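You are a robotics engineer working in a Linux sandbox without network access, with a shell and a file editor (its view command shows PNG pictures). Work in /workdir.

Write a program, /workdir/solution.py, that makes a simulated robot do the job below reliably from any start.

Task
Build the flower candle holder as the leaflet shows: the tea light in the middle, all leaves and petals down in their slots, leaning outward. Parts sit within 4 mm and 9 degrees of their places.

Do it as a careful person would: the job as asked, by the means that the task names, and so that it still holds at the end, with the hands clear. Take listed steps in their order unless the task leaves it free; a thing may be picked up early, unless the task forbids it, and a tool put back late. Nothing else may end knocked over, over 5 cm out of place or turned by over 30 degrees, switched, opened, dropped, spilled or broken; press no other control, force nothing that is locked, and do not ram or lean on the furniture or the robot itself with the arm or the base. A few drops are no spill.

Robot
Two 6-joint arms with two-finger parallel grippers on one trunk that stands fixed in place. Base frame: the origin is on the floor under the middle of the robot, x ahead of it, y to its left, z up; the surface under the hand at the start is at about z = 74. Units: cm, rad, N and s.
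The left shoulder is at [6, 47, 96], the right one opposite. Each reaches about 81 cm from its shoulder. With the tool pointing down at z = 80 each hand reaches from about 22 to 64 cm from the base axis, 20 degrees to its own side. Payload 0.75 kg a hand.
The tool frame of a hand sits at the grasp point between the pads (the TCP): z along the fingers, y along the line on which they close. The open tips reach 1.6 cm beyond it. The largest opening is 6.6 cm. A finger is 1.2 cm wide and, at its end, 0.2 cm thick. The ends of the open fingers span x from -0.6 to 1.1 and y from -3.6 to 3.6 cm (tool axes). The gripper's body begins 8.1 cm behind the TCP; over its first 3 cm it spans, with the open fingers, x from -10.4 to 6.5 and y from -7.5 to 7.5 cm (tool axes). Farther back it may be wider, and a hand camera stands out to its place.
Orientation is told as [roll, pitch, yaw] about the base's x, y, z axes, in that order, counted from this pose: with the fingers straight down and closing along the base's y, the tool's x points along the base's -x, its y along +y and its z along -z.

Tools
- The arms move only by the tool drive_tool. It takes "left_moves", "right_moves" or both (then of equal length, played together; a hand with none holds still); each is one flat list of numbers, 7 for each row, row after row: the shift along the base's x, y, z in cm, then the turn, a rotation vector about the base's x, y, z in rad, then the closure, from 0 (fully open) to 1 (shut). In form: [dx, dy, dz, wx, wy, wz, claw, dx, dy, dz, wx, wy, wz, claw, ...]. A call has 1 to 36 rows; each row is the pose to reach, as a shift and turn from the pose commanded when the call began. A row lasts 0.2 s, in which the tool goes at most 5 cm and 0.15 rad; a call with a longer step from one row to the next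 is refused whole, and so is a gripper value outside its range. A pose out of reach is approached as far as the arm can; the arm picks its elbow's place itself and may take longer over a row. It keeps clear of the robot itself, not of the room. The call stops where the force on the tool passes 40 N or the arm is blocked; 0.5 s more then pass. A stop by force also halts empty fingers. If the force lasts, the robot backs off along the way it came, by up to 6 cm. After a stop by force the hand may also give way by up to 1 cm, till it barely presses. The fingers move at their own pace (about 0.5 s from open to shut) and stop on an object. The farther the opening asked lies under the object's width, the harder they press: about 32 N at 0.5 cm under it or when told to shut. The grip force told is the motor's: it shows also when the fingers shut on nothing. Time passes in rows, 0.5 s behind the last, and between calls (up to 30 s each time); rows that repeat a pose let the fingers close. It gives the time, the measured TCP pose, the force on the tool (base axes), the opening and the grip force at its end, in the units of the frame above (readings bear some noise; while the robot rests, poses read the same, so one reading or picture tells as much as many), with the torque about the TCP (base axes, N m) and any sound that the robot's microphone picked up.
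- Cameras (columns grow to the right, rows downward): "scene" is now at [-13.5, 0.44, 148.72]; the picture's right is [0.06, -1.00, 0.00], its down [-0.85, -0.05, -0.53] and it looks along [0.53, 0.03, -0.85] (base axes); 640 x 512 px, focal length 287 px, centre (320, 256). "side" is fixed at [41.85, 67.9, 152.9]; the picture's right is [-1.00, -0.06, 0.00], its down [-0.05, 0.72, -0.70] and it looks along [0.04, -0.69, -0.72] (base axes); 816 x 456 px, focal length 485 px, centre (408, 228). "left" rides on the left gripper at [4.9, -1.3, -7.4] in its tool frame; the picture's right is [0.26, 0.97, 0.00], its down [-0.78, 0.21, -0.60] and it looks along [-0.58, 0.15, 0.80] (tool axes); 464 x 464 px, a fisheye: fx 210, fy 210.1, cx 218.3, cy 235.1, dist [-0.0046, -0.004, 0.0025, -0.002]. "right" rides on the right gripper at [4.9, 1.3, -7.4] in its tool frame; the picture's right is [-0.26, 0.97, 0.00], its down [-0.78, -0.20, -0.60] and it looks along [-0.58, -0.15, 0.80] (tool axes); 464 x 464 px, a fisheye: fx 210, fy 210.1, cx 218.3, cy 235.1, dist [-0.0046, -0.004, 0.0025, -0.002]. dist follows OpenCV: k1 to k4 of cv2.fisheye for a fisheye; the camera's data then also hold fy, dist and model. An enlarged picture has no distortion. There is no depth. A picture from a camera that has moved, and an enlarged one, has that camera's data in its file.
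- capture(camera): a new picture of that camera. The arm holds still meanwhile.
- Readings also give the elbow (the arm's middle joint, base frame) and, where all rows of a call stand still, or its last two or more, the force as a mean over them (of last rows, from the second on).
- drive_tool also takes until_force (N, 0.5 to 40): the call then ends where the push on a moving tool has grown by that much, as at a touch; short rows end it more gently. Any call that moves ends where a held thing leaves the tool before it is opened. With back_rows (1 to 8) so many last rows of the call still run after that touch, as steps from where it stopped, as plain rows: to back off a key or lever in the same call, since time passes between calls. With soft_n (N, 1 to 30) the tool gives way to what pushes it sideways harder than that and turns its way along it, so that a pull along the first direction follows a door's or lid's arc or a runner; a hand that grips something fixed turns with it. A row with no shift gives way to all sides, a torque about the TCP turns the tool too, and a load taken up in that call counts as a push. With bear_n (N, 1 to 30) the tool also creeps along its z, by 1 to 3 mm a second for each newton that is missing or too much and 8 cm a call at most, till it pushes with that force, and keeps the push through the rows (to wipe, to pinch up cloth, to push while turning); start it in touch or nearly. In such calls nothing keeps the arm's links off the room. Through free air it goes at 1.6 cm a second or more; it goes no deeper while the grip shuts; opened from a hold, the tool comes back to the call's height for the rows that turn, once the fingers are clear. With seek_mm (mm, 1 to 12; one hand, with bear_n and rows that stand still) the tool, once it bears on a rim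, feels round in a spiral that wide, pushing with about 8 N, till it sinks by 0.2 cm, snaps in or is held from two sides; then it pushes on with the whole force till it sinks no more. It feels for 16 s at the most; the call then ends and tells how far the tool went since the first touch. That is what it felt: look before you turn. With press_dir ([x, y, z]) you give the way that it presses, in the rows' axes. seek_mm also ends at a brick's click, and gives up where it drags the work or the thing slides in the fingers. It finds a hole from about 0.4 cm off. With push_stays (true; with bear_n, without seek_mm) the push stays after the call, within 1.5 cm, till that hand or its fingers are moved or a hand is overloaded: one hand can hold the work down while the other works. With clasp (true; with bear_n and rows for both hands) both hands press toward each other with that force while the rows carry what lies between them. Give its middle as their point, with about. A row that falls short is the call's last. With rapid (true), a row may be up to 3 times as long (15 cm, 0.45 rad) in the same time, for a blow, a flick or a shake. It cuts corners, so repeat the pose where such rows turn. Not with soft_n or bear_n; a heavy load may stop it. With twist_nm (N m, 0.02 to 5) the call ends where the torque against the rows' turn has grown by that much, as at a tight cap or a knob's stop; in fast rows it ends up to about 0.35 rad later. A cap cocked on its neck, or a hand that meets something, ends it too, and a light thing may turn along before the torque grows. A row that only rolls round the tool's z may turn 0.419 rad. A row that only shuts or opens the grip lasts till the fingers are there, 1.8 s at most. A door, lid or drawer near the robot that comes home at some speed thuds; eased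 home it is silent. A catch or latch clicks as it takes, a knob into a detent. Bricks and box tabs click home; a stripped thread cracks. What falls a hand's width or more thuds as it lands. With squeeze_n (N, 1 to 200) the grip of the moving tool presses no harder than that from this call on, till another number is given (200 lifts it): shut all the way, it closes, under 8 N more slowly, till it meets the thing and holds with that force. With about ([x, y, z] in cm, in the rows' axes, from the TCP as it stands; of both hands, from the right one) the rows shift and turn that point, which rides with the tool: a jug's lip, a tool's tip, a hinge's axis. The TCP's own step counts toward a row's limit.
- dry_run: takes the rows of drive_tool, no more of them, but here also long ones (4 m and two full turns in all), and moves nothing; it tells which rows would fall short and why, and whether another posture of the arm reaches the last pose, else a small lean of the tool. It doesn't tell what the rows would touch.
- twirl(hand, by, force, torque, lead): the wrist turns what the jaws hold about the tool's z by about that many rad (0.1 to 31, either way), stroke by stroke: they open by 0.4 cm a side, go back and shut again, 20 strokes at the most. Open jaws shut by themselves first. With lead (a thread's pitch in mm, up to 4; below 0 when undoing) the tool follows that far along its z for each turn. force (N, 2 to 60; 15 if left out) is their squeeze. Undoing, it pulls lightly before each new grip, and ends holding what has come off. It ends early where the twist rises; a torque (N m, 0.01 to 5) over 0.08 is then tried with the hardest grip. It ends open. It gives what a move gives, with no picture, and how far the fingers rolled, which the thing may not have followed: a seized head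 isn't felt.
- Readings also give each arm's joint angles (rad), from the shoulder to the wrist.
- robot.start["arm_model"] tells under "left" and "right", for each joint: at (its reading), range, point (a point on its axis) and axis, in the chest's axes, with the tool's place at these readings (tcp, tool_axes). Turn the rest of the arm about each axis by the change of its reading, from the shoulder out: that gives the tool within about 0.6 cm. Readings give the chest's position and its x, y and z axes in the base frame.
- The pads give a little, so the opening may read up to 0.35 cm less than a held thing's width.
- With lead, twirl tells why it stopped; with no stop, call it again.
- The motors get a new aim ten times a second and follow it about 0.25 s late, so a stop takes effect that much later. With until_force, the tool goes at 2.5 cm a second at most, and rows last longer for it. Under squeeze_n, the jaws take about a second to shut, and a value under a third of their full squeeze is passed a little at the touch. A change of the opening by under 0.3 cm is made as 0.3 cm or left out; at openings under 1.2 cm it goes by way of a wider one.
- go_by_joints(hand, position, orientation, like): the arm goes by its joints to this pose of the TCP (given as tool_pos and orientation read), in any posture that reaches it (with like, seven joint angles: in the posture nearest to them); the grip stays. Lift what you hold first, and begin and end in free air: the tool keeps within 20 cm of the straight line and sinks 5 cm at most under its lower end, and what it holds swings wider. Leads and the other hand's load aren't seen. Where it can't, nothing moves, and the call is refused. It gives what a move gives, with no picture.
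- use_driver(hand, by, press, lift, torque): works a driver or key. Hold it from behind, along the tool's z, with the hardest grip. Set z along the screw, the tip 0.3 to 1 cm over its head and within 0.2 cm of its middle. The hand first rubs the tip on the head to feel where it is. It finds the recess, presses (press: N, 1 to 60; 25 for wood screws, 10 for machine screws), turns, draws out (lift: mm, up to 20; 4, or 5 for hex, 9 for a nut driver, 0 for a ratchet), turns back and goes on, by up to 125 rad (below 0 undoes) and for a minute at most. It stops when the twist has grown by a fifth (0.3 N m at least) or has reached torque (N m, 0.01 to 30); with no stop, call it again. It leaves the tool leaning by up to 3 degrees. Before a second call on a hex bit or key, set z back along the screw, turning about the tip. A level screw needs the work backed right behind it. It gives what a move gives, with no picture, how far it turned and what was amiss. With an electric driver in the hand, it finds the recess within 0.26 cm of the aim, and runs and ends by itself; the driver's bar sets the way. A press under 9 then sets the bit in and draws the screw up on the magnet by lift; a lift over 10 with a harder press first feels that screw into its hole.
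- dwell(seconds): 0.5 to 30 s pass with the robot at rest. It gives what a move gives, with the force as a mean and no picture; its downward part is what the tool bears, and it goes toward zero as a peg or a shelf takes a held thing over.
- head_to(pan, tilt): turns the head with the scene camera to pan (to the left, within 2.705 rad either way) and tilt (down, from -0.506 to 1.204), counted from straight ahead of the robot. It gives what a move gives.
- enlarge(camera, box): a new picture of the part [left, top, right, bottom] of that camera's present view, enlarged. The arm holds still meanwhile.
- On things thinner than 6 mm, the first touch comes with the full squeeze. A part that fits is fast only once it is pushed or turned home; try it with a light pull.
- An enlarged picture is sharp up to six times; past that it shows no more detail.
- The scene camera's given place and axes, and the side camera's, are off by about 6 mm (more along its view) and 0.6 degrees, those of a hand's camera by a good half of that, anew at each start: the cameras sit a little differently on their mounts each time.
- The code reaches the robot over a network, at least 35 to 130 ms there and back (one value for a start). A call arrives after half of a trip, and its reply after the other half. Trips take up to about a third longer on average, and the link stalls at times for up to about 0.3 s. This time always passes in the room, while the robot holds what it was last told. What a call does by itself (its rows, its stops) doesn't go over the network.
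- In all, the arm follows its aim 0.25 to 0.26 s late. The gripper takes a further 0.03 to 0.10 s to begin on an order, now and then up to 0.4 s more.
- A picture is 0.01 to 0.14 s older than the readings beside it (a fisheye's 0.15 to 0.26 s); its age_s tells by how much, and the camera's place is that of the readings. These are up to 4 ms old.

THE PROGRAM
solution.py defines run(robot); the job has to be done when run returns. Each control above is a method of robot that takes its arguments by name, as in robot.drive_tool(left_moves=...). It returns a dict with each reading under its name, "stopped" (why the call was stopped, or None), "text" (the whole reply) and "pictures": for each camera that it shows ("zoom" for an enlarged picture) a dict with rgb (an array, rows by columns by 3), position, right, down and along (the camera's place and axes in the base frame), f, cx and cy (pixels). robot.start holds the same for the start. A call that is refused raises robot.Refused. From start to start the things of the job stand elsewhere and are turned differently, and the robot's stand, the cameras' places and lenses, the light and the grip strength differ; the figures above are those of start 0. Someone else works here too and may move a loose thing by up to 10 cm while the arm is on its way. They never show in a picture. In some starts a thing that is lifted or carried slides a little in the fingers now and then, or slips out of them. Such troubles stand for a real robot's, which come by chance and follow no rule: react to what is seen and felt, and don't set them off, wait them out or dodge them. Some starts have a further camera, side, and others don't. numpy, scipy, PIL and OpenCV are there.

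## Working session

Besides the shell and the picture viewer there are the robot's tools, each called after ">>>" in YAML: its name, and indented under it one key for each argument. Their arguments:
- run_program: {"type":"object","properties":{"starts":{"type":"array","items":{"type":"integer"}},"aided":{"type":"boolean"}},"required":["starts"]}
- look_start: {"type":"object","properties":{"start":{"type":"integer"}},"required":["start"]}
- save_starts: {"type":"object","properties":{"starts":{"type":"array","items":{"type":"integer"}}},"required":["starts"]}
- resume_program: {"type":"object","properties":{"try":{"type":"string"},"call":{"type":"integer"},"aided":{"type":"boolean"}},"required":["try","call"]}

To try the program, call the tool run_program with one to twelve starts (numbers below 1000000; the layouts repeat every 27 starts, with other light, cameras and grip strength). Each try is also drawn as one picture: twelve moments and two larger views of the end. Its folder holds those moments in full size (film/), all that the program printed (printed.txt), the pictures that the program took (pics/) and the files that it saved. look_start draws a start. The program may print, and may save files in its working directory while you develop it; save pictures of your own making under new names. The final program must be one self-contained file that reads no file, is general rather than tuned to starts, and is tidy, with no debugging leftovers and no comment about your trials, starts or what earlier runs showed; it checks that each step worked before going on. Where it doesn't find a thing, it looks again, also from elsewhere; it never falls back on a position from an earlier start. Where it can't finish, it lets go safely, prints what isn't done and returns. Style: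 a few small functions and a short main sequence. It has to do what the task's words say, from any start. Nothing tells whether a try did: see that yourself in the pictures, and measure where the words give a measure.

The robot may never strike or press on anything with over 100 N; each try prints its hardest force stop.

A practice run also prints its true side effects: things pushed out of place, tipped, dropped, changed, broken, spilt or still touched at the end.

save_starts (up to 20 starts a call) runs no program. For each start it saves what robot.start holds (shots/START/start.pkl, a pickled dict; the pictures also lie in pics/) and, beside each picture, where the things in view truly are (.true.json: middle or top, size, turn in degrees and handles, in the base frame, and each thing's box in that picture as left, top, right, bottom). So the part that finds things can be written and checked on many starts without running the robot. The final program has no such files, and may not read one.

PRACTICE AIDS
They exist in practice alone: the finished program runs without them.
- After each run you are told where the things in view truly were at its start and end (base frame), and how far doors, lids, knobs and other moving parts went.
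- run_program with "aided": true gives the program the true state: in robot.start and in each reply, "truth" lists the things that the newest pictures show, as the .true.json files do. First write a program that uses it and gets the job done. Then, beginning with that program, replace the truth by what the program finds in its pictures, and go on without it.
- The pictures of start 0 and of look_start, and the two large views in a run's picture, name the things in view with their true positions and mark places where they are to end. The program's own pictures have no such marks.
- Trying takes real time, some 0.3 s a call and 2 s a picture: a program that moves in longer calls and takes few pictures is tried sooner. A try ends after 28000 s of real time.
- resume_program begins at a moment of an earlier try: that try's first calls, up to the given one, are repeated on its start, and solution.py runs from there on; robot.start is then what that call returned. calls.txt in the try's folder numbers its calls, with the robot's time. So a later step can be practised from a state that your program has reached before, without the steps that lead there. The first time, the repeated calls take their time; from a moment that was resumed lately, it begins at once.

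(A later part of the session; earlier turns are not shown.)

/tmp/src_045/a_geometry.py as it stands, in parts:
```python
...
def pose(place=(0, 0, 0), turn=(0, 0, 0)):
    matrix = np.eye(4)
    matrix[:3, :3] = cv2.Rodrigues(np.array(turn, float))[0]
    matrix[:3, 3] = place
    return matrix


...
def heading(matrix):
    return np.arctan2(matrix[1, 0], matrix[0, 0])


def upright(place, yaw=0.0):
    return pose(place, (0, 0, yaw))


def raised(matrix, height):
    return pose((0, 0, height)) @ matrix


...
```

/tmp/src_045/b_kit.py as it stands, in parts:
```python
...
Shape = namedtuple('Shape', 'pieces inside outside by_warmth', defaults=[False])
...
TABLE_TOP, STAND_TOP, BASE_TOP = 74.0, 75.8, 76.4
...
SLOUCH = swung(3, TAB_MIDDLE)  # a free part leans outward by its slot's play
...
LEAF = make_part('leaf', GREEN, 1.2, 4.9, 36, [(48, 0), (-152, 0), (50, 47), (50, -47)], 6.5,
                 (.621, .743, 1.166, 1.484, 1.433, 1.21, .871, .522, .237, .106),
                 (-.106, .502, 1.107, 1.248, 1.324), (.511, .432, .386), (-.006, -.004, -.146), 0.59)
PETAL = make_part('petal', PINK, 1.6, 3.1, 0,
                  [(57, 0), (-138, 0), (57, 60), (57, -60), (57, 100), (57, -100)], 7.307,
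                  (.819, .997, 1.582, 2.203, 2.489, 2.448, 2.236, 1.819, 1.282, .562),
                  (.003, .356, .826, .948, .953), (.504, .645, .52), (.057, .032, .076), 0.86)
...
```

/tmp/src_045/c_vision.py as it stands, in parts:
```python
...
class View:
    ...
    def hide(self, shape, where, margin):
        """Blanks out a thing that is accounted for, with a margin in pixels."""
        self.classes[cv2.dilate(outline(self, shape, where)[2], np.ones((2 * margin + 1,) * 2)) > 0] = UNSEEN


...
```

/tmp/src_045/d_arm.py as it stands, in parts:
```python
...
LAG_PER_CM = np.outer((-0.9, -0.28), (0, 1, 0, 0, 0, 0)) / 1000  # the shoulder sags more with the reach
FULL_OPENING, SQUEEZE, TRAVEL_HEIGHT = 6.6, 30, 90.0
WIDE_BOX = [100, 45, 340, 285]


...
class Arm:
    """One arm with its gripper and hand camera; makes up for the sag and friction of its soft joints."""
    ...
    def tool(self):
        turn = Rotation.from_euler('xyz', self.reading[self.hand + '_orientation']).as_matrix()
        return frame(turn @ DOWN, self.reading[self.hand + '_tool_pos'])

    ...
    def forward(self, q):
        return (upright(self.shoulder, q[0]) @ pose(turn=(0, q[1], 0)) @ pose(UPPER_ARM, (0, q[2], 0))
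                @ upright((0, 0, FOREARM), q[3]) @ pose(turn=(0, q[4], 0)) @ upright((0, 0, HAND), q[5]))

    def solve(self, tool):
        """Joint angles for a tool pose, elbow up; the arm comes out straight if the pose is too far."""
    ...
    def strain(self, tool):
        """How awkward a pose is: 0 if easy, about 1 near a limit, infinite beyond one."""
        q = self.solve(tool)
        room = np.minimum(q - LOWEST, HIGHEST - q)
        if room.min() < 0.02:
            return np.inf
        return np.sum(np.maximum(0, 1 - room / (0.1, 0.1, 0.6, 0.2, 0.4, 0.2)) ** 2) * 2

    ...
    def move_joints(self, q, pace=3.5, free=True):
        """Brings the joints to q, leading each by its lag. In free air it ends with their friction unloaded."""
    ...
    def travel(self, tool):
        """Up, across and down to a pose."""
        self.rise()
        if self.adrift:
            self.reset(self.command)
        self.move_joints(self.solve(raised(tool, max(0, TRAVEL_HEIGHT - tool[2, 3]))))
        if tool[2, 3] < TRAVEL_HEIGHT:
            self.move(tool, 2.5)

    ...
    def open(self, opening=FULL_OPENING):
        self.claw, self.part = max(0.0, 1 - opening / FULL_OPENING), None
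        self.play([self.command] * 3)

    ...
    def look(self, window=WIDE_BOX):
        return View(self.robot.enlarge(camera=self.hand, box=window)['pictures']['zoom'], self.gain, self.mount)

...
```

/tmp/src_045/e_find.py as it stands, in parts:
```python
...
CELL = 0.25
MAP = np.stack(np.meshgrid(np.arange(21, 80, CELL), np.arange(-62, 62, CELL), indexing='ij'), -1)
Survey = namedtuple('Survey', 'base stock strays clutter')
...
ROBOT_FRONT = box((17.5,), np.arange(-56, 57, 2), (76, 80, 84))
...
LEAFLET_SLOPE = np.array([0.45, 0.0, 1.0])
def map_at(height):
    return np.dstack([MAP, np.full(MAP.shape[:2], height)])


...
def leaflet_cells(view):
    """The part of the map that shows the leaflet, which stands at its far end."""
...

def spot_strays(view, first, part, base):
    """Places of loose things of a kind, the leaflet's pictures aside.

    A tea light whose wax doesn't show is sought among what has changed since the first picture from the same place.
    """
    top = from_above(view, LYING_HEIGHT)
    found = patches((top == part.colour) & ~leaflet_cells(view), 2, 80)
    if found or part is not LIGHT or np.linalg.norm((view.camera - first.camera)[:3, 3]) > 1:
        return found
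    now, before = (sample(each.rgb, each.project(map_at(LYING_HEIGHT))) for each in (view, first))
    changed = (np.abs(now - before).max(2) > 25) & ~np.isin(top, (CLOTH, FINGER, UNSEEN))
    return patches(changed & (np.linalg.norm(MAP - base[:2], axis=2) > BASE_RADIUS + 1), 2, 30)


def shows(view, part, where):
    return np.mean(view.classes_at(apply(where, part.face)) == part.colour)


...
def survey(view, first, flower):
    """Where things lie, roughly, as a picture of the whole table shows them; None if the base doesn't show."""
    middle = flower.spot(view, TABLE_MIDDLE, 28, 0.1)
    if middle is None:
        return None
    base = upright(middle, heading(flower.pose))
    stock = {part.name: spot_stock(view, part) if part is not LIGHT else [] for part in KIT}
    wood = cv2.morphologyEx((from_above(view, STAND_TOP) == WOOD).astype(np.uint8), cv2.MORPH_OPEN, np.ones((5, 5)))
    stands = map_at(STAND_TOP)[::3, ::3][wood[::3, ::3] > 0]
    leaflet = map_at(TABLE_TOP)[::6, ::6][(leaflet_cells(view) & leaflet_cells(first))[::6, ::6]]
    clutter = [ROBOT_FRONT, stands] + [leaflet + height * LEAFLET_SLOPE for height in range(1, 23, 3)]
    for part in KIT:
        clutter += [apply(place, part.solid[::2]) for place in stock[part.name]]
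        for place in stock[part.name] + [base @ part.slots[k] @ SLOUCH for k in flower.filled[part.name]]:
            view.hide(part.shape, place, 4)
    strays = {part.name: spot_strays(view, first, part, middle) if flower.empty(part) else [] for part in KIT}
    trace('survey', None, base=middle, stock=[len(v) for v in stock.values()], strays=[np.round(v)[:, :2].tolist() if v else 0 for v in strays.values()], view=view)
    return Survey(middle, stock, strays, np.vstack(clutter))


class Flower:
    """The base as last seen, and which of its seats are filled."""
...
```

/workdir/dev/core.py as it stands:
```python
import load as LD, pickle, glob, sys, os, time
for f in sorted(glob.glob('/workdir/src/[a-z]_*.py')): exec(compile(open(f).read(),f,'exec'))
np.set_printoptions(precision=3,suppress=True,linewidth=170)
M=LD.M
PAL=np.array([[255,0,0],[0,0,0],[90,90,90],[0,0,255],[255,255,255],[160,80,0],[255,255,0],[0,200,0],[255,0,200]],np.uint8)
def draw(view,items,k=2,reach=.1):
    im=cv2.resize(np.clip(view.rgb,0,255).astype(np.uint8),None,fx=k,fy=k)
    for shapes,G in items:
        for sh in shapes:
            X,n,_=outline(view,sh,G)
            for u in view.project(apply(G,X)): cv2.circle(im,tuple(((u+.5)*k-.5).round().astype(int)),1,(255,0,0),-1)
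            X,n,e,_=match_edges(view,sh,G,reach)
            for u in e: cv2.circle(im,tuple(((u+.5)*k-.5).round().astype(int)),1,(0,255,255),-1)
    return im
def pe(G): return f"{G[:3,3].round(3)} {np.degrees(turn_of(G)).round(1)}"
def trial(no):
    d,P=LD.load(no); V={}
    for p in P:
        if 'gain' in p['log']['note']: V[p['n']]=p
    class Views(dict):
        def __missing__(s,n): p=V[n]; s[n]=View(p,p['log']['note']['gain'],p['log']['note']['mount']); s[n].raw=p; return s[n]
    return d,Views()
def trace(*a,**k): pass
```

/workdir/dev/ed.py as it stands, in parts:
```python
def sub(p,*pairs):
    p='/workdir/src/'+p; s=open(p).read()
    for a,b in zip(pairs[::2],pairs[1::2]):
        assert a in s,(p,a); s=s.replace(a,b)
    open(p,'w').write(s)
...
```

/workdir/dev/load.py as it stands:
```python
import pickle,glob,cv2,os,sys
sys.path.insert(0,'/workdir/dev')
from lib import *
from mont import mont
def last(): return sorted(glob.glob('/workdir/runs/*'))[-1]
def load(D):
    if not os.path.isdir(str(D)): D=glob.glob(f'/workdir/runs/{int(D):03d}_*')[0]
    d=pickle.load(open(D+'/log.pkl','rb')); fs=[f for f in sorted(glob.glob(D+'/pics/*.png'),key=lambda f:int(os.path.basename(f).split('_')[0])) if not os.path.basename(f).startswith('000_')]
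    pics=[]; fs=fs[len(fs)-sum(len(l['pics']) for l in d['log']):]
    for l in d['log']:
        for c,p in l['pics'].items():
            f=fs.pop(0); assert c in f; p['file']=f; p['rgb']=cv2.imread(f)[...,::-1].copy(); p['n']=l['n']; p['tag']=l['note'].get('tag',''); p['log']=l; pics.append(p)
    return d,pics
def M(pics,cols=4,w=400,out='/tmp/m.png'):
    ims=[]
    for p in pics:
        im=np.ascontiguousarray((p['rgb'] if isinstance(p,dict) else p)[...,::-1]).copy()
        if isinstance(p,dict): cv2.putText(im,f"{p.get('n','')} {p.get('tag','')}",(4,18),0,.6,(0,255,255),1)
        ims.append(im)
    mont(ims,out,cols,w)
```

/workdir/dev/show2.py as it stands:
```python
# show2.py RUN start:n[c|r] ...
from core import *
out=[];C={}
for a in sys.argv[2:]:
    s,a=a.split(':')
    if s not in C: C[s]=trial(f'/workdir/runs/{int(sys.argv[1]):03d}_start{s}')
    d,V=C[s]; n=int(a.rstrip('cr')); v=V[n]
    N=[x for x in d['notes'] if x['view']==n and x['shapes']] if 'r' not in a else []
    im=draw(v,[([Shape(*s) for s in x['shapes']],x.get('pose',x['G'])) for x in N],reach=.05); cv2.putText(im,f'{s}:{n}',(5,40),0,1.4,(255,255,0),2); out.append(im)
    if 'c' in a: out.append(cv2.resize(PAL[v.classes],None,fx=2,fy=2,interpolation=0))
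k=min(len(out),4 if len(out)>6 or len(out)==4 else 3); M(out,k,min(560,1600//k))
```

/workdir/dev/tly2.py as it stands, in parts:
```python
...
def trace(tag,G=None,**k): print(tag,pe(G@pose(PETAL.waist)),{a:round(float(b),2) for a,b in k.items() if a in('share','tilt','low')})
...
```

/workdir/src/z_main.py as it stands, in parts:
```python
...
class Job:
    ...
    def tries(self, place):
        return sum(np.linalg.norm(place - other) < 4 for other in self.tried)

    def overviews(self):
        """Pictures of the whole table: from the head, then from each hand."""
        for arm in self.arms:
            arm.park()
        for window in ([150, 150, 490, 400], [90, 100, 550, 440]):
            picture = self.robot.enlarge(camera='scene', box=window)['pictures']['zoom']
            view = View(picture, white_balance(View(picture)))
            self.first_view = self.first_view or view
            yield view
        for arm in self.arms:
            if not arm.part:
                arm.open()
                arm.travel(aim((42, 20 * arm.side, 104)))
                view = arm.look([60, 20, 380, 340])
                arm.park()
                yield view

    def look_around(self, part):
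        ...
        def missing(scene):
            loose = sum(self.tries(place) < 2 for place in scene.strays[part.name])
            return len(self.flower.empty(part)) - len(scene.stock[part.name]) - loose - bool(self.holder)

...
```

```bash
cd /workdir; cat > dev/laystat.py <<'EOF'
# laystat.py RUN... : every fetch with what it led to
import glob,sys,re
for R in sys.argv[1:]:
  for D in sorted(glob.glob(f'/workdir/runs/{int(R):03d}_*')):
    cur=None; last=None; part=''
    for l in open(D+'/trace.txt'):
        w=l.split()
        if len(w)<2 or not w[0].isdigit(): continue
        g=lambda k:(re.search(r'\b'+k+r'=(\S+)',l) or [0,'?'])[1]
        if w[1]=='lying':
            last=f"t{float(g('tilt')):4.0f} r{float(g('roll')):4.0f}"
            if cur: print(cur,'->',last); cur=None
        elif w[1]=='=====': part=g('part')[:4]
        elif w[1]=='fetch': cur=f"{D.split('/')[-1]:13s}{w[0]:>5s} {part} {last}"
        elif cur and w[1]=='plan': cur+=f" cost={g('cost')} w={g('width')} lean={g('lean')} roll={g('roll')}"
        elif cur and w[1]=='shut': cur+=f" shut={g('width')}"
        elif cur and w[1]=='lay': cur+=f" steps={g('steps')} last={g('last')} rest={g('rest')}"
        elif cur and w[1]=='laid': cur+=f" z={g('z')}"
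        elif cur and w[1]=='TROUBLE': print(cur,'!!',l.split('why=')[1][:45].strip()); cur=None
EOF
python dev/laystat.py 30 31 32 33 35 36 37 44 48 | grep -v "w=0.60.*rest=3" | cut -c1-150
```

```text
030_start0      15 leaf t 159 r  -1 shut=1.09 steps=9 last=45.00 rest=? z=0.48 -> t  51 r  -1
030_start0      74 leaf t 151 r   4 shut=1.09 steps=8 last=43.00 rest=? z=0.44 -> t  49 r  -4
030_start0     136 leaf t  67 r  49 shut=1.12 steps=1 last=-12.00 rest=? z=0.40 -> t  46 r   5
030_start0     185 leaf t  68 r  44 shut=1.12 steps=1 last=-20.00 rest=? z=0.78 -> t  50 r   4
031_start2     442 peta t  59 r   2 shut=4.80 steps=1 last=2.70 rest=? z=-0.08 -> t  56 r   2
031_start2     712 peta t 134 r   3 shut=1.50 steps=1 last=-2.00 rest=? z=-0.32 -> t 132 r  -1
031_start2     742 peta t 132 r  -1 shut=1.50 steps=10 last=43.00 rest=? z=-0.16 -> t  57 r  -2
031_start3     111 leaf t 153 r  -1 shut=1.10 steps=9 last=45.00 rest=? z=1.02 -> t  46 r   3
032_start12    272 leaf t  67 r -49 shut=1.12 steps=1 last=4.00 rest=? z=0.34 -> t  45 r   1
032_start12    364 leaf t 156 r   1 shut=1.09 steps=1 last=-12.00 rest=? z=-0.35 -> t 156 r  -0
032_start12    391 leaf t 156 r  -0 shut=1.09 steps=7 last=44.00 rest=? z=0.04 -> t  50 r  -2
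032_start12    490 peta t  58 r   2 shut=1.54 steps=1 last=3.00 rest=? z=0.01 -> t  59 r  -1
032_start12    595 peta t 131 r  -0 shut=4.82 !! right arm stopped: stopped in row 8 (right ha
032_start12    618 peta t 132 r  -0 shut=1.51 steps=1 last=22.00 rest=? z=-0.81 -> t 134 r  -2
032_start12    646 peta t 134 r  -2 shut=1.51 steps=9 last=44.00 rest=? z=1.13 -> t  59 r   1
032_start13    109 leaf t  61 r  46 shut=1.11 steps=1 last=-28.00 rest=? z=1.09 -> t  46 r   4
032_start13    216 leaf t  68 r -47 shut=1.16 steps=1 last=12.00 rest=? z=0.98 -> t  46 r   2
032_start13   1004 peta t  60 r   3 shut=4.82 steps=1 last=4.16 rest=? z=-0.17 -> t  61 r  -2
032_start13   1108 peta t  77 r  -5 !! the petal is not where it was
032_start13   1122 peta t  77 r  -5 !! the petal is not where it was
032_start13   1136 peta t  77 r  -5 !! the petal is not where it was
032_start13   1150 peta t  77 r  -5 !! the petal is not where it was
032_start13   1164 peta t  77 r  -5 !! the petal is not where it was
032_start13   1178 peta t  77 r  -5 !! the petal is not where it was
032_start14    204 leaf t 155 r  -0 shut=1.08 steps=7 last=44.00 rest=? z=-0.10 -> t  49 r  -0
032_start14    442 peta t  73 r   4 !! the petal is not where it was
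032_start15    228 leaf t 151 r  -1 shut=1.09 steps=1 last=-4.00 rest=? z=-0.48 -> t 154 r   2
032_start15    260 leaf t 154 r   2 shut=1.09 steps=7 last=44.00 rest=? z=-0.01 -> t  49 r   2
032_start15    329 leaf t 155 r   1 shut=1.09 steps=1 last=-4.00 rest=? z=-0.45 -> t 152 r   1
032_start15    358 leaf t 152 r   1 shut=1.08 steps=8 last=43.00 rest=? z=0.55 -> t  48 r  -3
032_start15    466 leaf t 155 r   0 shut=1.08 steps=7 last=44.00 rest=? z=0.49 -> t  49 r  -3
032_start15    606 peta t  77 r  -0 shut=1.52 steps=1 last=27.00 rest=? z=0.39 -> t  58 r  -1
032_start15    703 peta t  58 r  -1 shut=1.51 steps=1 last=27.00 rest=? z=0.07 -> t  58 r  -1
033_start13    192 leaf t  67 r -48 cost=32.77 w=1.20 lean=20.00 roll=24.00 shut=0.46 !! the fingers have missed the leaf
033_start13    217 leaf t  67 r -47 cost=33.57 w=1.20 lean=28.00 roll=24.00 !! left arm stopped: stopped in row 7 (left hand
033_start13    235 leaf t  67 r -47 cost=20.94 w=1.20 lean=28.00 roll=24.00 shut=1.18 steps=1 last=28.00 rest=? z=0.90 -> t  67 r -51
033_start13    264 leaf t  67 r -51 cost=8.97 w=1.20 lean=4.00 roll=24.00 shut=1.15 steps=1 last=4.00 rest=? z=0.52 -> t  46 r   3
033_start13    365 leaf t  47 r  -2 cost=5.52 w=1.20 lean=4.00 roll=0.00 shut=1.11 steps=1 last=4.00 rest=? z=0.14 -> t  46 r   3
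033_start13    540 peta t  62 r   2 cost=0.34 w=5.00 lean=3.00 roll=-8.00 shut=4.75 steps=1 last=3.94 rest=? z=0.14 -> t  55 r  -2
033_start13    640 peta t  75 r  -1 cost=17.24 w=1.60 lean=19.00 roll=0.00 shut=1.51 steps=1 last=19.00 rest=? z=0.51 -> t  57 r   2
033_start13    747 peta t  75 r  -1 cost=10.66 w=5.00 lean=-13.00 roll=8.00 shut=4.63 !! the fingers have missed the petal
033_start13    772 peta t  74 r  -0 cost=13.85 w=5.00 lean=-5.00 roll=8.00 shut=4.68 !! the fingers have missed the petal
033_start13    795 peta t  75 r   0 cost=6.91 w=5.00 lean=-13.00 roll=8.00 shut=4.65 !! the fingers have missed the petal
033_start13    934 peta t  66 r   3 cost=9.87 w=5.00 lean=11.00 roll=8.00 shut=4.77 steps=1 last=10.96 rest=? z=0.17 -> t  57 r   2
033_start14    477 peta t  33 r  -2 cost=18.37 w=1.60 lean=-5.00 roll=12.00 !! right arm stopped: stopped in row 4 (right ha
033_start14    497 peta t  37 r  -0 cost=20.92 w=1.60 lean=-5.00 roll=12.00 shut=1.56 steps=1 last=-5.00 rest=? z=0.15 -> t  58 r   2
033_start14    593 peta t  45 r  -2 cost=0.36 w=1.60 lean=-29.00 roll=0.00 shut=1.52 steps=1 last=-29.00 rest=? z=0.19 -> t  57 r   1
033_start14    696 peta t 120 r -36 !! the petal is not where it was
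033_start14    779 peta t  24 r -21 cost=29.59 w=5.00 lean=-69.00 roll=8.00 shut=1.84 !! the fingers have missed the petal
033_start14    810 peta t 135 r  -2 cost=47.23 w=1.60 lean=155.00 roll=24.00 shut=1.76 steps=1 last=-10.00 rest=? z=-0.60 -> t 131 r   1
033_start14    845 peta t 131 r   1 cost=9.45 w=1.60 lean=131.00 roll=0.00 shut=1.52 steps=9 last=44.00 rest=? z=0.78 -> t  57 r   1
035_start6      24 tea t  86 r  -1 !! the tea light is not where it was
035_start6      49 tea t  85 r   0 cost=3.45 w=3.80 lean=60.00 roll=0.00 shut=3.70 steps=5 last=31.54 rest=0 z=0.64 -> t   5 r  -0
037_start14     25 peta t 103 r  77 cost=46.29 w=0.60 lean=79.39 roll=-80.00 !! the petal is not where it was
037_start14     56 peta t 103 r  77 cost=26.61 w=0.60 lean=79.39 roll=-80.00 shut=0.48 steps=1 last=13.99 rest=2 z=2.59 -> t 133 r   1
037_start14     83 peta t 133 r   1 cost=10.32 w=1.60 lean=147.00 roll=0.00 shut=1.48 steps=1 last=-18.00 rest=1 z=1.44 -> t 133 r   1
037_start14    112 peta t 133 r   1 cost=9.54 w=1.60 lean=139.00 roll=0.00 shut=1.52 steps=10 last=43.00 rest=0 z=1.61 -> t  57 r   0
037_start14    244 peta t  81 r   1 cost=13.87 w=1.60 lean=11.00 roll=0.00 shut=1.52 steps=1 last=11.00 rest=0 z=0.55 -> t  57 r  -1
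044_start22     20 peta t  62 r  -0 cost=0.00 w=5.00 lean=3.00 roll=0.00 shut=4.83 steps=1 last=2.90 rest=0 z=-0.22 -> t  58 r  -4
044_start22     52 peta t  58 r  -4 cost=0.01 w=5.00 lean=3.00 roll=0.00 shut=4.83 steps=1 last=3.00 rest=0 z=-0.22 -> t  59 r  -4
044_start22     85 peta t  59 r  -4 cost=0.01 w=5.00 lean=3.00 roll=0.00 shut=4.83 steps=1 last=2.44 rest=0 z=-0.14 -> t  59 r  -4
044_start22    141 peta t  59 r  -3 cost=0.01 w=1.60 lean=3.00 roll=0.00 shut=1.51 steps=1 last=3.00 rest=0 z=0.00 -> t  60 r  -3
048_start200   284 leaf t  66 r  46 cost=27.68 w=1.20 lean=20.00 roll=-24.00 shut=1.12 steps=1 last=20.00 rest=0 z=0.23 -> t  49 r  -2
048_start200   468 peta t  70 r -67 !! the petal is out of reach
048_start201   580 peta t  76 r  -4 cost=0.58 w=5.00 lean=-5.00 roll=0.00 shut=4.83 steps=1 last=-5.51 rest=0 z=-0.40 -> t  56 r  -0
048_start202   140 leaf t 151 r   2 cost=11.44 w=1.20 lean=156.00 roll=-12.00 shut=1.10 steps=1 last=-4.00 rest=1 z=-0.38 -> t 150 r   3
048_start202   172 leaf t 150 r   3 cost=7.90 w=1.20 lean=116.00 roll=0.00 shut=1.08 steps=7 last=44.00 rest=0 z=0.90 -> t  46 r   3
048_start203   526 peta t  60 r   1 cost=0.25 w=5.00 lean=-13.00 roll=0.00 shut=4.81 steps=1 last=-13.35 rest=0 z=-0.18 -> t  57 r   1
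048_start205   596 peta t  78 r  -2 cost=19.14 w=1.60 lean=19.00 roll=0.00 shut=1.49 steps=1 last=19.00 rest=0 z=0.11 -> t  61 r  -1
048_start206   324 leaf t 147 r   5 cost=16.87 w=1.20 lean=196.00 roll=12.00 shut=1.16 steps=1 last=36.00 rest=1 z=0.20 !! left arm stopped: stopped i
048_start206   372 leaf t 151 r   3 cost=7.95 w=1.20 lean=116.00 roll=0.00 shut=1.09 steps=7 last=44.00 rest=0 z=0.60 -> t  68 r -50
048_start206   685 leaf t  63 r -43 cost=5.22 w=0.60 lean=50.62 roll=50.00 !! left arm stopped: stopped in row 4 (left hand
048_start206   885 leaf t  64 r -48 cost=4.06 w=0.60 lean=50.62 roll=50.00 shut=0.31 steps=7 last=172.33 rest=0 !! left arm cannot reach [46.9 43.1 75
048_start207   145 leaf t 154 r  -1 cost=7.97 w=1.20 lean=124.00 roll=0.00 shut=1.09 steps=8 last=43.00 rest=0 z=-0.13 -> t  66 r -48
048_start207   182 leaf t  66 r -48 cost=3.59 w=0.60 lean=62.62 roll=50.00 shut=0.35 steps=8 last=189.19 rest=0 !! left arm cannot reach [31.8 18.6 75
048_start208   226 leaf t  37 r  22 cost=1.10 w=3.00 lean=4.00 roll=-8.00 shut=2.78 steps=1 last=3.85 rest=0 z=-0.26 -> t  48 r  -2
048_start208   330 leaf t 145 r  -1 !! the leaf is not where it was
048_start208   350 leaf t 152 r   4 !! the leaf is not where it was
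048_start209   112 leaf t 153 r   3 cost=13.29 w=1.20 lean=180.00 roll=0.00 shut=1.13 steps=1 last=20.00 rest=1 z=-0.31 -> t 156 r   1
048_start209   146 leaf t 156 r   1 cost=7.60 w=1.20 lean=116.00 roll=0.00 shut=1.10 steps=7 last=44.00 rest=0 z=0.69 -> t  45 r  -1
048_start209   426 leaf t  67 r -39 cost=64.00 w=1.20 lean=44.00 roll=24.00 shut=0.00 !! the fingers have missed the leaf
048_start209   451 leaf t  64 r -49 cost=3.57 w=0.60 lean=62.62 roll=60.00 !! the leaf is not where it was
048_start209   755 leaf t  66 r -48 cost=3.47 w=0.60 lean=62.62 roll=50.00 shut=0.32 steps=9 last=183.61 rest=0 !! left arm cannot reach [35.7 19.  75
```

```bash
cd /workdir/dev; cat e_state.py; cat > /tmp/a.py <<'EOF'
import sys; sys.path.insert(0,'/workdir/dev')
from core import *
d,V=trial('/workdir/runs/048_start206')
for l in d['log'][346:372]:
    r=l['reply']
    if 'left_tool_pos' in r: print(l['n'],l['call'],np.round(r['left_tool_pos'],1),np.round(r['left_orientation'],2),np.round(r['left_force']),np.round(r['left_joint angles'],2),r.get('left_elbow'))
M([cv2.resize(np.clip(V[n].rgb,0,255).astype(np.uint8),None,fx=1,fy=1) for n in (16,320,359,368)],2,700)
EOF
python /tmp/a.py
```

```text
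_fi=Flower.__init__
def _finit(s):
    _fi(s); s.pose=upright((35.6,0,BASE_TOP),np.radians(20)); s.filled={'tea light':{0},'leaf':set(range(5)),'petal':{0,1,2,4}}
Flower.__init__=_finit
MOST_SETBACKS=10
347 drive_tool [46.9 46.3 77.6] [-0.01 -0.63  1.32] [-1.  0.  0.] [ 0.31  0.58  0.    1.91 -0.86  0.88  2.27] [26.5, 40.49, 117.8]
348 drive_tool [46.9 46.2 77.6] [-0.01 -0.63  1.32] [ 0.  0. -1.] [ 0.31  0.58  0.    1.91 -0.86  0.88  2.27] [26.5, 40.49, 117.8]
349 drive_tool [46.8 46.2 81.6] [-0.01 -0.62  1.32] [-0. -0. -2.] [ 0.31  0.48  0.    1.92 -0.8   0.95  2.17] [24.3, 41.19, 119.81]
350 drive_tool [46.8 46.2 81.5] [-0.01 -0.62  1.32] [ 0. -0. -1.] [ 0.31  0.48  0.    1.91 -0.8   0.95  2.17] [24.3, 41.19, 119.81]
351 drive_tool [46.8 46.2 90. ] [-0.01 -0.62  1.32] [ 0. -0. -1.] [ 0.31  0.3   0.    1.86 -0.7   1.12  1.98] [19.98, 42.59, 122.9]
352 drive_tool [45.1 44.2 90. ] [ 0.   -0.14 -0.07] [ 2.  0. -2.] [ 0.07  0.15  0.    1.94 -0.    0.91  0.  ] [16.41, 46.18, 124.78]
353 drive_tool [47.3 43.9 88. ] [ 0.   -0.28 -0.07] [-2. -0.  1.] [ 0.08  0.19  0.    1.99 -0.    0.69  0.01] [17.4, 46.08, 124.4]
354 drive_tool [47.6 44.  90.8] [ 0.   -0.29 -0.07] [-1.  0.  0.] [ 0.07  0.14  0.    1.96 -0.    0.76  0.  ] [15.88, 46.31, 124.9]
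355 drive_tool [32.3 48.  90.6] [ 0.   -0.36 -0.  ] [ 5.  1. -0.] [-0.05 -0.38  0.    2.54  0.04  0.62 -0.08] [0.49, 46.69, 126.08]
356 go_by_joints [32.2 48.  90.4] [ 0.   -0.36 -0.  ] [1. 1. 3.] [-0.05 -0.38  0.    2.55  0.04  0.61 -0.08] [0.49, 46.69, 126.08]
357 drive_tool [32.1 48.  90.4] [ 0.   -0.36 -0.  ] [-1.  0.  3.] [-0.05 -0.38  0.    2.55  0.04  0.61 -0.08] [0.49, 46.69, 126.08]
358 go_by_joints [32.1 48.  90.3] [ 0.   -0.36 -0.  ] [-1. -0.  3.] [-0.05 -0.38  0.    2.55  0.04  0.61 -0.08] [0.49, 46.69, 126.08]
360 drive_tool [32.1 48.  90.3] [ 0.   -0.36 -0.  ] [-1. -1.  2.] [-0.05 -0.38  0.    2.55  0.04  0.61 -0.08] [0.49, 46.69, 126.08]
361 drive_tool [45.2 44.5 89.9] [-0.   -0.13 -0.06] [-2. -1. -0.] [ 0.06  0.16  0.    1.93  0.    0.92 -0.  ] [16.6, 46.27, 124.71]
362 drive_tool [47.9 44.1 87.9] [-0.   -0.28 -0.06] [-0.  0.  2.] [ 0.07  0.2   0.    1.98  0.    0.68 -0.  ] [17.8, 46.2, 124.2]
363 drive_tool [48.  44.2 90.4] [ 0.   -0.29 -0.07] [ 3.  0. -0.] [ 0.07  0.16  0.    1.95  0.    0.75 -0.  ] [16.49, 46.28, 124.7]
364 drive_tool [32.2 47.9 90.5] [ 0.   -0.35 -0.01] [ 4. -0. -1.] [-0.05 -0.38  0.    2.54  0.04  0.62 -0.09] [0.52, 46.7, 126.09]
365 go_by_joints [32.1 48.  90.3] [-0.   -0.36 -0.  ] [0. 0. 2.] [-0.05 -0.38  0.    2.55  0.04  0.61 -0.08] [0.52, 46.7, 126.09]
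366 drive_tool [32.  48.  90.3] [-0.   -0.36 -0.  ] [ 0. -0.  2.] [-0.05 -0.38  0.    2.56  0.04  0.61 -0.08] [0.52, 46.7, 126.09]
367 go_by_joints [32.  48.  90.3] [-0.   -0.36 -0.  ] [1. 0. 3.] [-0.05 -0.38  0.    2.56  0.04  0.61 -0.08] [0.52, 46.7, 126.09]
369 drive_tool [32.  48.  90.2] [-0.   -0.36 -0.  ] [-0.  0.  2.] [-0.05 -0.38  0.    2.56  0.04  0.61 -0.08] [0.52, 46.7, 126.09]
370 drive_tool [45.3 44.8 90. ] [ 0.   -0.13 -0.05] [-3. -1. -1.] [ 0.06  0.16  0.    1.93 -0.    0.92  0.  ] [16.58, 46.39, 124.68]
371 drive_tool [45.5 44.9 82.6] [ 0.   -0.14 -0.05] [2. 1. 1.] [ 0.06  0.31  0.    2.01 -0.    0.68  0.01] [20.8, 46.19, 122.8]
```

View /tmp/m.png

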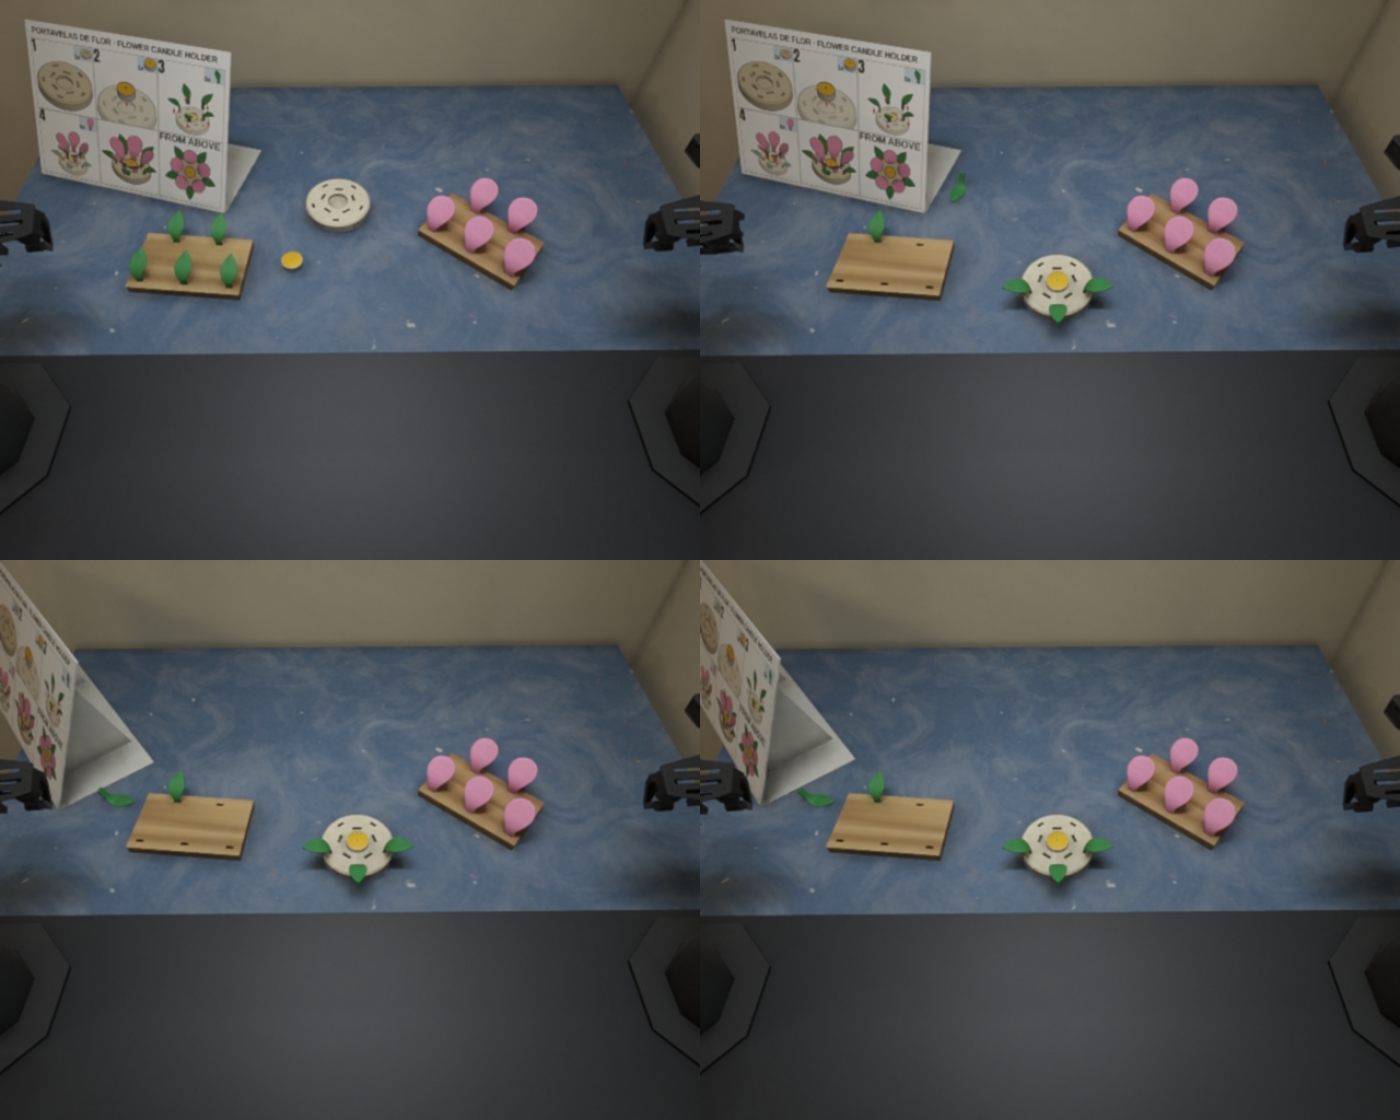

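```bash
cd /workdir/dev; cat > /tmp/a.py <<'EOF'
import sys; sys.path.insert(0,'/workdir/dev')
from core import *
d,V=trial('/workdir/runs/048_start208')
for l in d['log'][326:356]:
    r=l['reply']; h=l['note'].get('hand')
    if h: print(l['n'],h,np.round(r[h+'_tool_pos'],1),np.round(r[h+'_orientation'],2),'cmd',np.round(Arm.forward(type('A',(),dict(shoulder=np.array([6,47*(1 if h=='left' else -1),96])))(),l['note']['cmd'])[:3,3],1),l['note']['cmd'].round(2),[k for k in r if 'reach' in k])
print(d['log'][333]['reply']['text'][:700])
EOF
python /tmp/a.py; awk '$1>=424&&$1<=560' ../runs/048_start200/trace.txt | grep -E "lying|loose|=====|TROUBLE|plan|survey|shut" | cut -c1-170; python show2.py 48 208:330 208:335 208:347 208:354 200:434 200:439 200:443 200:468 2>&1 | tail -3
```

```text
327 left [32.  48.  90.1] [-0.   -0.35  0.  ] cmd [32.2 48.  90.4] [ 0.05 -0.38  2.55 -0.03  0.61  0.08] []
328 left [23.6  5.  90. ] [ 0.   -0.14 -1.7 ] cmd [23.7  4.9 91.2] [-1.14  0.32  1.65 -0.09  1.03  0.61] []
329 left [23.5  5.1 82.3] [-0.   -0.14 -1.71] cmd [23.7  4.7 83.5] [-1.14  0.45  1.73 -0.1   0.82  0.63] []
331 left [23.7  5.  82.4] [ 0.   -0.14 -1.71] cmd [23.7  4.7 83.5] [-1.14  0.45  1.73 -0.1   0.82  0.63] []
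332 left [23.7  5.2 89.9] [ 0.01 -0.14 -1.71] cmd [23.7  4.8 91.2] [-1.14  0.32  1.65 -0.08  1.02  0.61] []
333 left [11.7  3.6 90. ] [-0.01  0.74 -3.09] cmd [11.6  3.4 91.1] [-1.75  0.46  1.62  0.75  1.34  1.05] []
334 left [11.6  3.5 84.9] [-0.01  0.74 -3.09] cmd [11.6  3.2 84.2] [-1.75  0.59  1.66  0.78  1.22  0.92] ['left hand out of reach, approached as far as the arm can']
336 left [11.5  3.8 90.8] [-0.03  0.74 -3.11] cmd [11.5  3.3 90.9] [-1.75  0.46  1.62  0.74  1.33  1.05] []
338 left [31.9 48.  89.7] [ 0.   -0.34 -0.  ] cmd [32.2 48.  90.3] [ 0.05 -0.37  2.55 -0.03  0.61  0.07] []
340 right [ 32.  -48.   89.9] [-0.   -0.35  0.  ] cmd [ 32.3 -48.   90.4] [-0.05 -0.38  2.55  0.03  0.61 -0.07] []
344 left [31.8 48.  89.7] [ 0.   -0.34 -0.  ] cmd [32.2 48.  90.3] [ 0.05 -0.37  2.55 -0.03  0.61  0.07] []
345 left [23.6  5.  89.5] [-0.   -0.13 -1.7 ] cmd [23.6  4.9 91. ] [-1.14  0.33  1.65 -0.09  1.03  0.61] []
346 left [23.5  5.3 82.3] [-0.   -0.14 -1.71] cmd [23.7  4.7 83.5] [-1.14  0.45  1.73 -0.1   0.82  0.63] []
348 left [23.5  5.4 89.9] [-0.   -0.13 -1.71] cmd [23.6  5.  91.2] [-1.14  0.32  1.65 -0.09  1.03  0.61] []
349 left [32.2 48.  90.1] [ 0.   -0.35  0.  ] cmd [32.3 48.  90.5] [ 0.05 -0.38  2.55 -0.03  0.61  0.08] []
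351 right [ 32. -48.  90.] [-0.   -0.35  0.  ] cmd [ 32.3 -48.   90.4] [-0.05 -0.38  2.55  0.03  0.61 -0.07] []
352 right [12.8  3.7 90.3] [ 0.09  0.62 -3.07] cmd [12.8  4.1 91.5] [ 1.67  0.66  1.2  -0.63  1.42 -1.37] []
353 right [12.8  3.8 85.1] [ 0.1   0.62 -3.07] cmd [12.7  4.3 84.1] [ 1.67  0.77  1.26 -0.65  1.28 -1.26] ['right hand out of reach, approached as far as the arm can']
355 left [32. 48. 90.] [ 0.   -0.35  0.  ] cmd [32.2 48.  90.4] [ 0.05 -0.38  2.55 -0.03  0.61  0.08] []
clock: 520.6
left_tool_pos: [11.56, 3.52, 84.94]
left_orientation: [-0.008, 0.742, -3.092]
left_force: [-0.3, -1.0, 2.2]
left_torque: [0.06, -0.03, 0.06]
left_width: 2.89
left_finger_force: 0.1
left_joint angles: [1.747, 0.574, 0.0, 1.653, -0.768, 1.243, -0.96]
left_elbow: [2.32, 26.0, 117.99]
left hand out of reach, approached as far as the arm can: row 4 (row 4: the arm would meet the robot's body; short by 1.7 cm and 0.0 rad)
right_tool_pos: [32.03, -48.0, 90.05]
right_orientation: [0.001, -0.353, 0.002]
right_force: [0.4, -0.6, -0.4]
right_torque: [-0.01, 0.04, 0.0]
right_width: 6.59
right_finger_force: 0.0
right_joint angles: [-0.056, -0.37, 0.0, 2.557, 0.038, 0.604, -0.086]
right_elbow
424 TROUBLE  why=injected slip
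430 survey  base=[35.25  0.25 76.4 ] stock=[0, 0, 4] strays=[0, 0, [[33.0, 2.0]]]
434 lying [31.59  2.47 77.98] [ -3.5 -24.3 168.3] share=0.61 tilt=16.56 roll=-16.54 low=76.54
434 =====  part=petal* cost=1.58 number=3 ready=False hand=left
439 loose [34.3   1.8  78.48] [ -5.6 -29.1 169.5] share=0.53 moved=[ 2.71 -0.67  0.5 ]
439 plan  cost=3.71 hand=left width=5.00 lean=-42.53 slope=12.55 roll=14.54 flip=False crowd=0
441 loose [34.45  2.35 78.47] [-16.  -37.3 166.5] share=0.55 moved=[ 0.15  0.55 -0.01]
443 loose [34.04  2.45 77.86] [-18.  -37.8 165.3] share=0.30 moved=[-0.41  0.1  -0.61]
443 TROUBLE  why=the petal is not where it was
449 survey  base=[35.25  0.25 76.4 ] stock=[0, 0, 4] strays=[0, 0, [[33.0, 2.0]]]
450 survey  base=[35.    0.25 76.4 ] stock=[0, 0, 4] strays=[0, 0, [[33.0, 2.0]]]
455 survey  base=[36.75 -1.75 76.4 ] stock=[0, 0, 3] strays=[0, 0, [[31.0, -1.0]]]
460 survey  base=[31.25 -0.25 76.4 ] stock=[0, 0, 4] strays=[0, 0, [[25.0, 4.0], [58.0, 11.0], [58.0, 7.0], [62.0, 40.0], [63.0, 15.0], [63.0, 23.0], [63.0, 45.0], [64.0,
464 lying [63.    6.6  77.01] [ -1.1  -9.5 -10.9] share=0.38 tilt=9.57 roll=-0.23 low=75.70
468 lying [75.26  2.55 76.86] [-65.  -38.7  73.3] share=0.88 tilt=69.66 roll=-66.71 low=75.61
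468 =====  part=petal* cost=inf number=None ready=False hand=left
468 TROUBLE  why=the petal is out of reach
474 survey  base=[35.25  0.25 76.4 ] stock=[0, 0, 4] strays=[0, 0, [[33.0, 2.0]]]
475 survey  base=[35.    0.25 76.4 ] stock=[0, 0, 4] strays=[0, 0, [[33.0, 2.0]]]
480 survey  base=[37.  -2.  76.4] stock=[0, 0, 3] strays=[0, 0, [[31.0, -1.0]]]
485 survey  base=[31.25 -0.25 76.4 ] stock=[0, 0, 4] strays=[0, 0, [[25.0, 5.0], [58.0, 7.0], [58.0, 11.0], [62.0, 40.0], [63.0, 15.0], [63.0, 23.0], [64.0, 46.0], [64.0,
489 lying [72.55 31.62 77.04] [ 6.  -0.2 51.1] share=0.35 tilt=5.84 roll=5.17 low=75.68
493 lying [74.55 30.51 79.61] [  50.2 -112.2 -115.2] share=0.27 tilt=93.10 roll=73.98 low=76.37
497 lying [66.32 26.54 79.42] [-70.5 -12.   42.2] share=0.42 tilt=69.59 roll=-65.11 low=78.12
501 lying [66.08 35.13 78.86] [-94.8  -7.1 -21.4] share=0.11 tilt=94.26 roll=-71.22 low=76.74
501 TROUBLE  why=no petal at [62. 40.]
507 survey  base=[35.25  0.25 76.4 ] stock=[0, 0, 4] strays=[0, 0, [[33.0, 2.0]]]
508 survey  base=[35.    0.25 76.4 ] stock=[0, 0, 4] strays=[0, 0, [[33.0, 2.0]]]
513 survey  base=[36.75 -2.   76.4 ] stock=[0, 0, 3] strays=[0, 0, [[31.0, -1.0]]]
518 survey  base=[31.25  0.   76.4 ] stock=[0, 0, 4] strays=[0, 0, [[25.0, 5.0], [58.0, 7.0], [58.0, 11.0], [62.0, 40.0], [63.0, 15.0], [63.0, 23.0], [63.0, 46.0], [64.0,
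522 lying [68.85 15.84 77.52] [ 13.3 -14.1 -71.8] share=0.64 tilt=18.15 roll=17.85 low=76.07
522 =====  part=petal* cost=86.83 number=3 ready=False hand=left
527 loose [71.72 14.75 76.56] [ 16.5 -16.3 -72.3] share=0.56 moved=[ 2.88 -1.1  -0.96]
527 plan  cost=147.11 hand=left width=5.00 lean=-34.30 slope=43.48 roll=13.88 flip=False crowd=141.85
529 loose [72.65 14.84 77.22] [  5.6 -13.  -68.4] share=0.10 moved=[0.92 0.09 0.66]
529 TROUBLE  why=the petal is not where it was
535 survey  base=[35.25  0.25 76.4 ] stock=[0, 0, 4] strays=[0, 0, [[33.0, 2.0]]]
536 survey  base=[35.    0.25 76.4 ] stock=[0, 0, 4] strays=[0, 0, [[33.0, 2.0]]]
541 survey  base=[36.75 -2.75 76.4 ] stock=[0, 0, 2] strays=[0, 0, [[31.0, -1.0], [67.0, -26.0]]]
546 survey  base=[31.25 -0.25 76.4 ] stock=[0, 0, 4] strays=[0, 0, [[25.0, 4.0]]]
550 lying [31.81  1.11 76.84] [ -2.8   0.8 155. ] share=0.70 tilt=2.08 roll=0.14 low=75.54
550 =====  part=petal* cost=2.07 number=0 ready=False hand=left
555 loose [32.03  0.29 76.06] [ -3.4   4.2 154.3] share=0.92 moved=[ 0.22 -0.82 -0.78]
555 plan  cost=1.71 hand=left width=5.00 lean=-35.00 slope=19.08 roll=0.00 flip=False crowd=0
557 loose [31.97  0.54 76.2 ] [ -5.9   1.3 153.4] share=0.93 moved=[-0.06  0.25  0.14]
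559 loose [31.9   0.73 76.36] [ -8.    1.5 152.6] share=0.91 moved=[-0.07  0.19  0.16]
```

```bash
cd /workdir; cp -r src /tmp/src_046; cat > dev/_e.py <<'EOF'
from ed import *
sub('d_arm.py',
"FULL_OPENING, SQUEEZE, TRAVEL_HEIGHT = 6.6, 30, 90.0\n",
"FULL_OPENING, SQUEEZE, TRAVEL_HEIGHT = 6.6, 30, 90.0\nNEAR_EDGE, FAR_EDGE = 19.5, 46.0  # the hand is clear of the robot's body and of the leaflet between these x\n",
"        if room.min() < 0.02:\n", "        if room.min() < 0.02 or tool[0, 3] < NEAR_EDGE:\n",
'''        """Up, across and down to a pose."""
''', '''        """Up, across and down to a pose; between the side and the far middle it goes round the leaflet."""
''',
'''        self.move_joints(self.solve(raised(tool, max(0, TRAVEL_HEIGHT - tool[2, 3]))))
''', '''        above = raised(tool, max(0, TRAVEL_HEIGHT - tool[2, 3]))
        inner, outer = sorted((self.tool, above), key=lambda end: end[1, 3])
        if inner[0, 3] > FAR_EDGE + 4 and outer[0, 3] < FAR_EDGE + 4 and outer[1, 3] > inner[1, 3] + 10:
            self.move_joints(self.solve(pose((FAR_EDGE - inner[0, 3], 0, 0)) @ inner))
        self.move_joints(self.solve(above))
''')
sub('e_find.py', "np.arange(21, 80, CELL)", "np.arange(17, 80, CELL)",
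'''def spot_strays(''', '''def leaflet_points(*views):
    """Points on and behind the leaflet, a leaning card, as pictures from the head show it."""
    foot = map_at(TABLE_TOP)[::6, ::6][np.all([leaflet_cells(view) for view in views], 0)[::6, ::6]]
    return np.vstack([foot + height * LEAFLET_SLOPE for height in range(1, 23, 3)])


def spot_strays(''',
'''    leaflet = map_at(TABLE_TOP)[::6, ::6][(leaflet_cells(view) & leaflet_cells(first))[::6, ::6]]
    clutter = [ROBOT_FRONT, stands] + [leaflet + height * LEAFLET_SLOPE for height in range(1, 23, 3)]
''', '''    clutter = [ROBOT_FRONT, stands, leaflet_points(view, first)]
''')
sub('z_main.py', '''        for arm in self.arms:
            if not arm.part:
                arm.open()
''', '''        leaflet = leaflet_points(view, self.first_view)
        for arm in self.arms:
            if not arm.part:
                arm.open()
''', '''                view = arm.look([60, 20, 380, 340])
''', '''                view = arm.look([60, 20, 380, 340])
                if len(leaflet):
                    view.hide(Shape([leaflet], [], []), pose(), 10)
''',
"loose = sum(self.tries(place) < 2 for place in scene.strays[part.name])",
"loose = sum(1 if self.tries(place) < 2 else 0.1 for place in scene.strays[part.name])")
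EOF
cd dev; python _e.py; cat > /tmp/a.py <<'EOF'
import sys; sys.path.insert(0,'/workdir/dev')
from core import *
out=[]
for s,head,views,fl in((200,450,(455,460,485,541),dict(leaf=5,petal=1)),(208,362,(361,362,367,372),dict(leaf=3,petal=0))):
    d,V=trial(f'/workdir/runs/048_start{s}')
    base=[x for x in d['notes'] if x['tag']=='base' and x['n']<head][-1]['G']
    F=Flower(); F.pose=base; F.filled['tea light']={0}
    for p in (LEAF,PETAL): F.filled[p.name]={k for k in range(5) if shows(V[head],p,upright((35.4,0,76.4),heading(base))@p.slots[k]@SLOUCH)>.3}
    L=leaflet_points(V[head],V[16])
    for n in views:
        v=V[n]
        if v.camera[0,3]>0: v.hide(Shape([L],[],[]),pose(),10)
        S=survey(v,V[16],F); print(s,n,F.filled,{k:np.round(x)[:,:2].tolist() for k,x in S.strays.items() if x})
        out.append(cv2.addWeighted(np.clip(v.rgb*1.3,0,255).astype(np.uint8),.7,PAL[v.classes],.3,0))
M(out,4,400)
EOF
python /tmp/a.py
```

```text
Traceback (most recent call last):
  File "/tmp/a.py", line 11, in <module>
    v=V[n]
      ~^^^
  File "/workdir/dev/core.py", line 21, in __missing__
    def __missing__(s,n): p=V[n]; s[n]=View(p,p['log']['note']['gain'],p['log']['note']['mount']); s[n].raw=p; return s[n]
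                            ~^^^
KeyError: 455
```

```bash
cd /workdir/dev; sed -i "s/^        v=V\[n\]/        v=V[[x['view'] for x in d['notes'] if x['n']==n and x['tag']=='survey'][0]]/" /tmp/a.py; python /tmp/a.py
```

```text
200 455 {'tea light': {0}, 'leaf': {0, 1, 2, 3, 4}, 'petal': {2}} {}
200 460 {'tea light': {0}, 'leaf': {0, 1, 2, 3, 4}, 'petal': {2}} {'petal': [[62.0, 46.0]]}
200 485 {'tea light': {0}, 'leaf': {0, 1, 2, 3, 4}, 'petal': {2}} {'petal': [[63.0, 47.0]]}
200 541 {'tea light': {0}, 'leaf': {0, 1, 2, 3, 4}, 'petal': {2}} {'petal': [[67.0, -26.0]]}
208 361 {'tea light': {0}, 'leaf': {0, 3, 4}, 'petal': set()} {}
208 362 {'tea light': {0}, 'leaf': {0, 3, 4}, 'petal': set()} {'leaf': [[23.0, 4.0]]}
208 367 {'tea light': {0}, 'leaf': {0, 3, 4}, 'petal': set()} {'leaf': [[23.0, 4.0]]}
208 372 {'tea light': {0}, 'leaf': {0, 3, 4}, 'petal': set()} {'leaf': [[61.0, 43.0]]}
```

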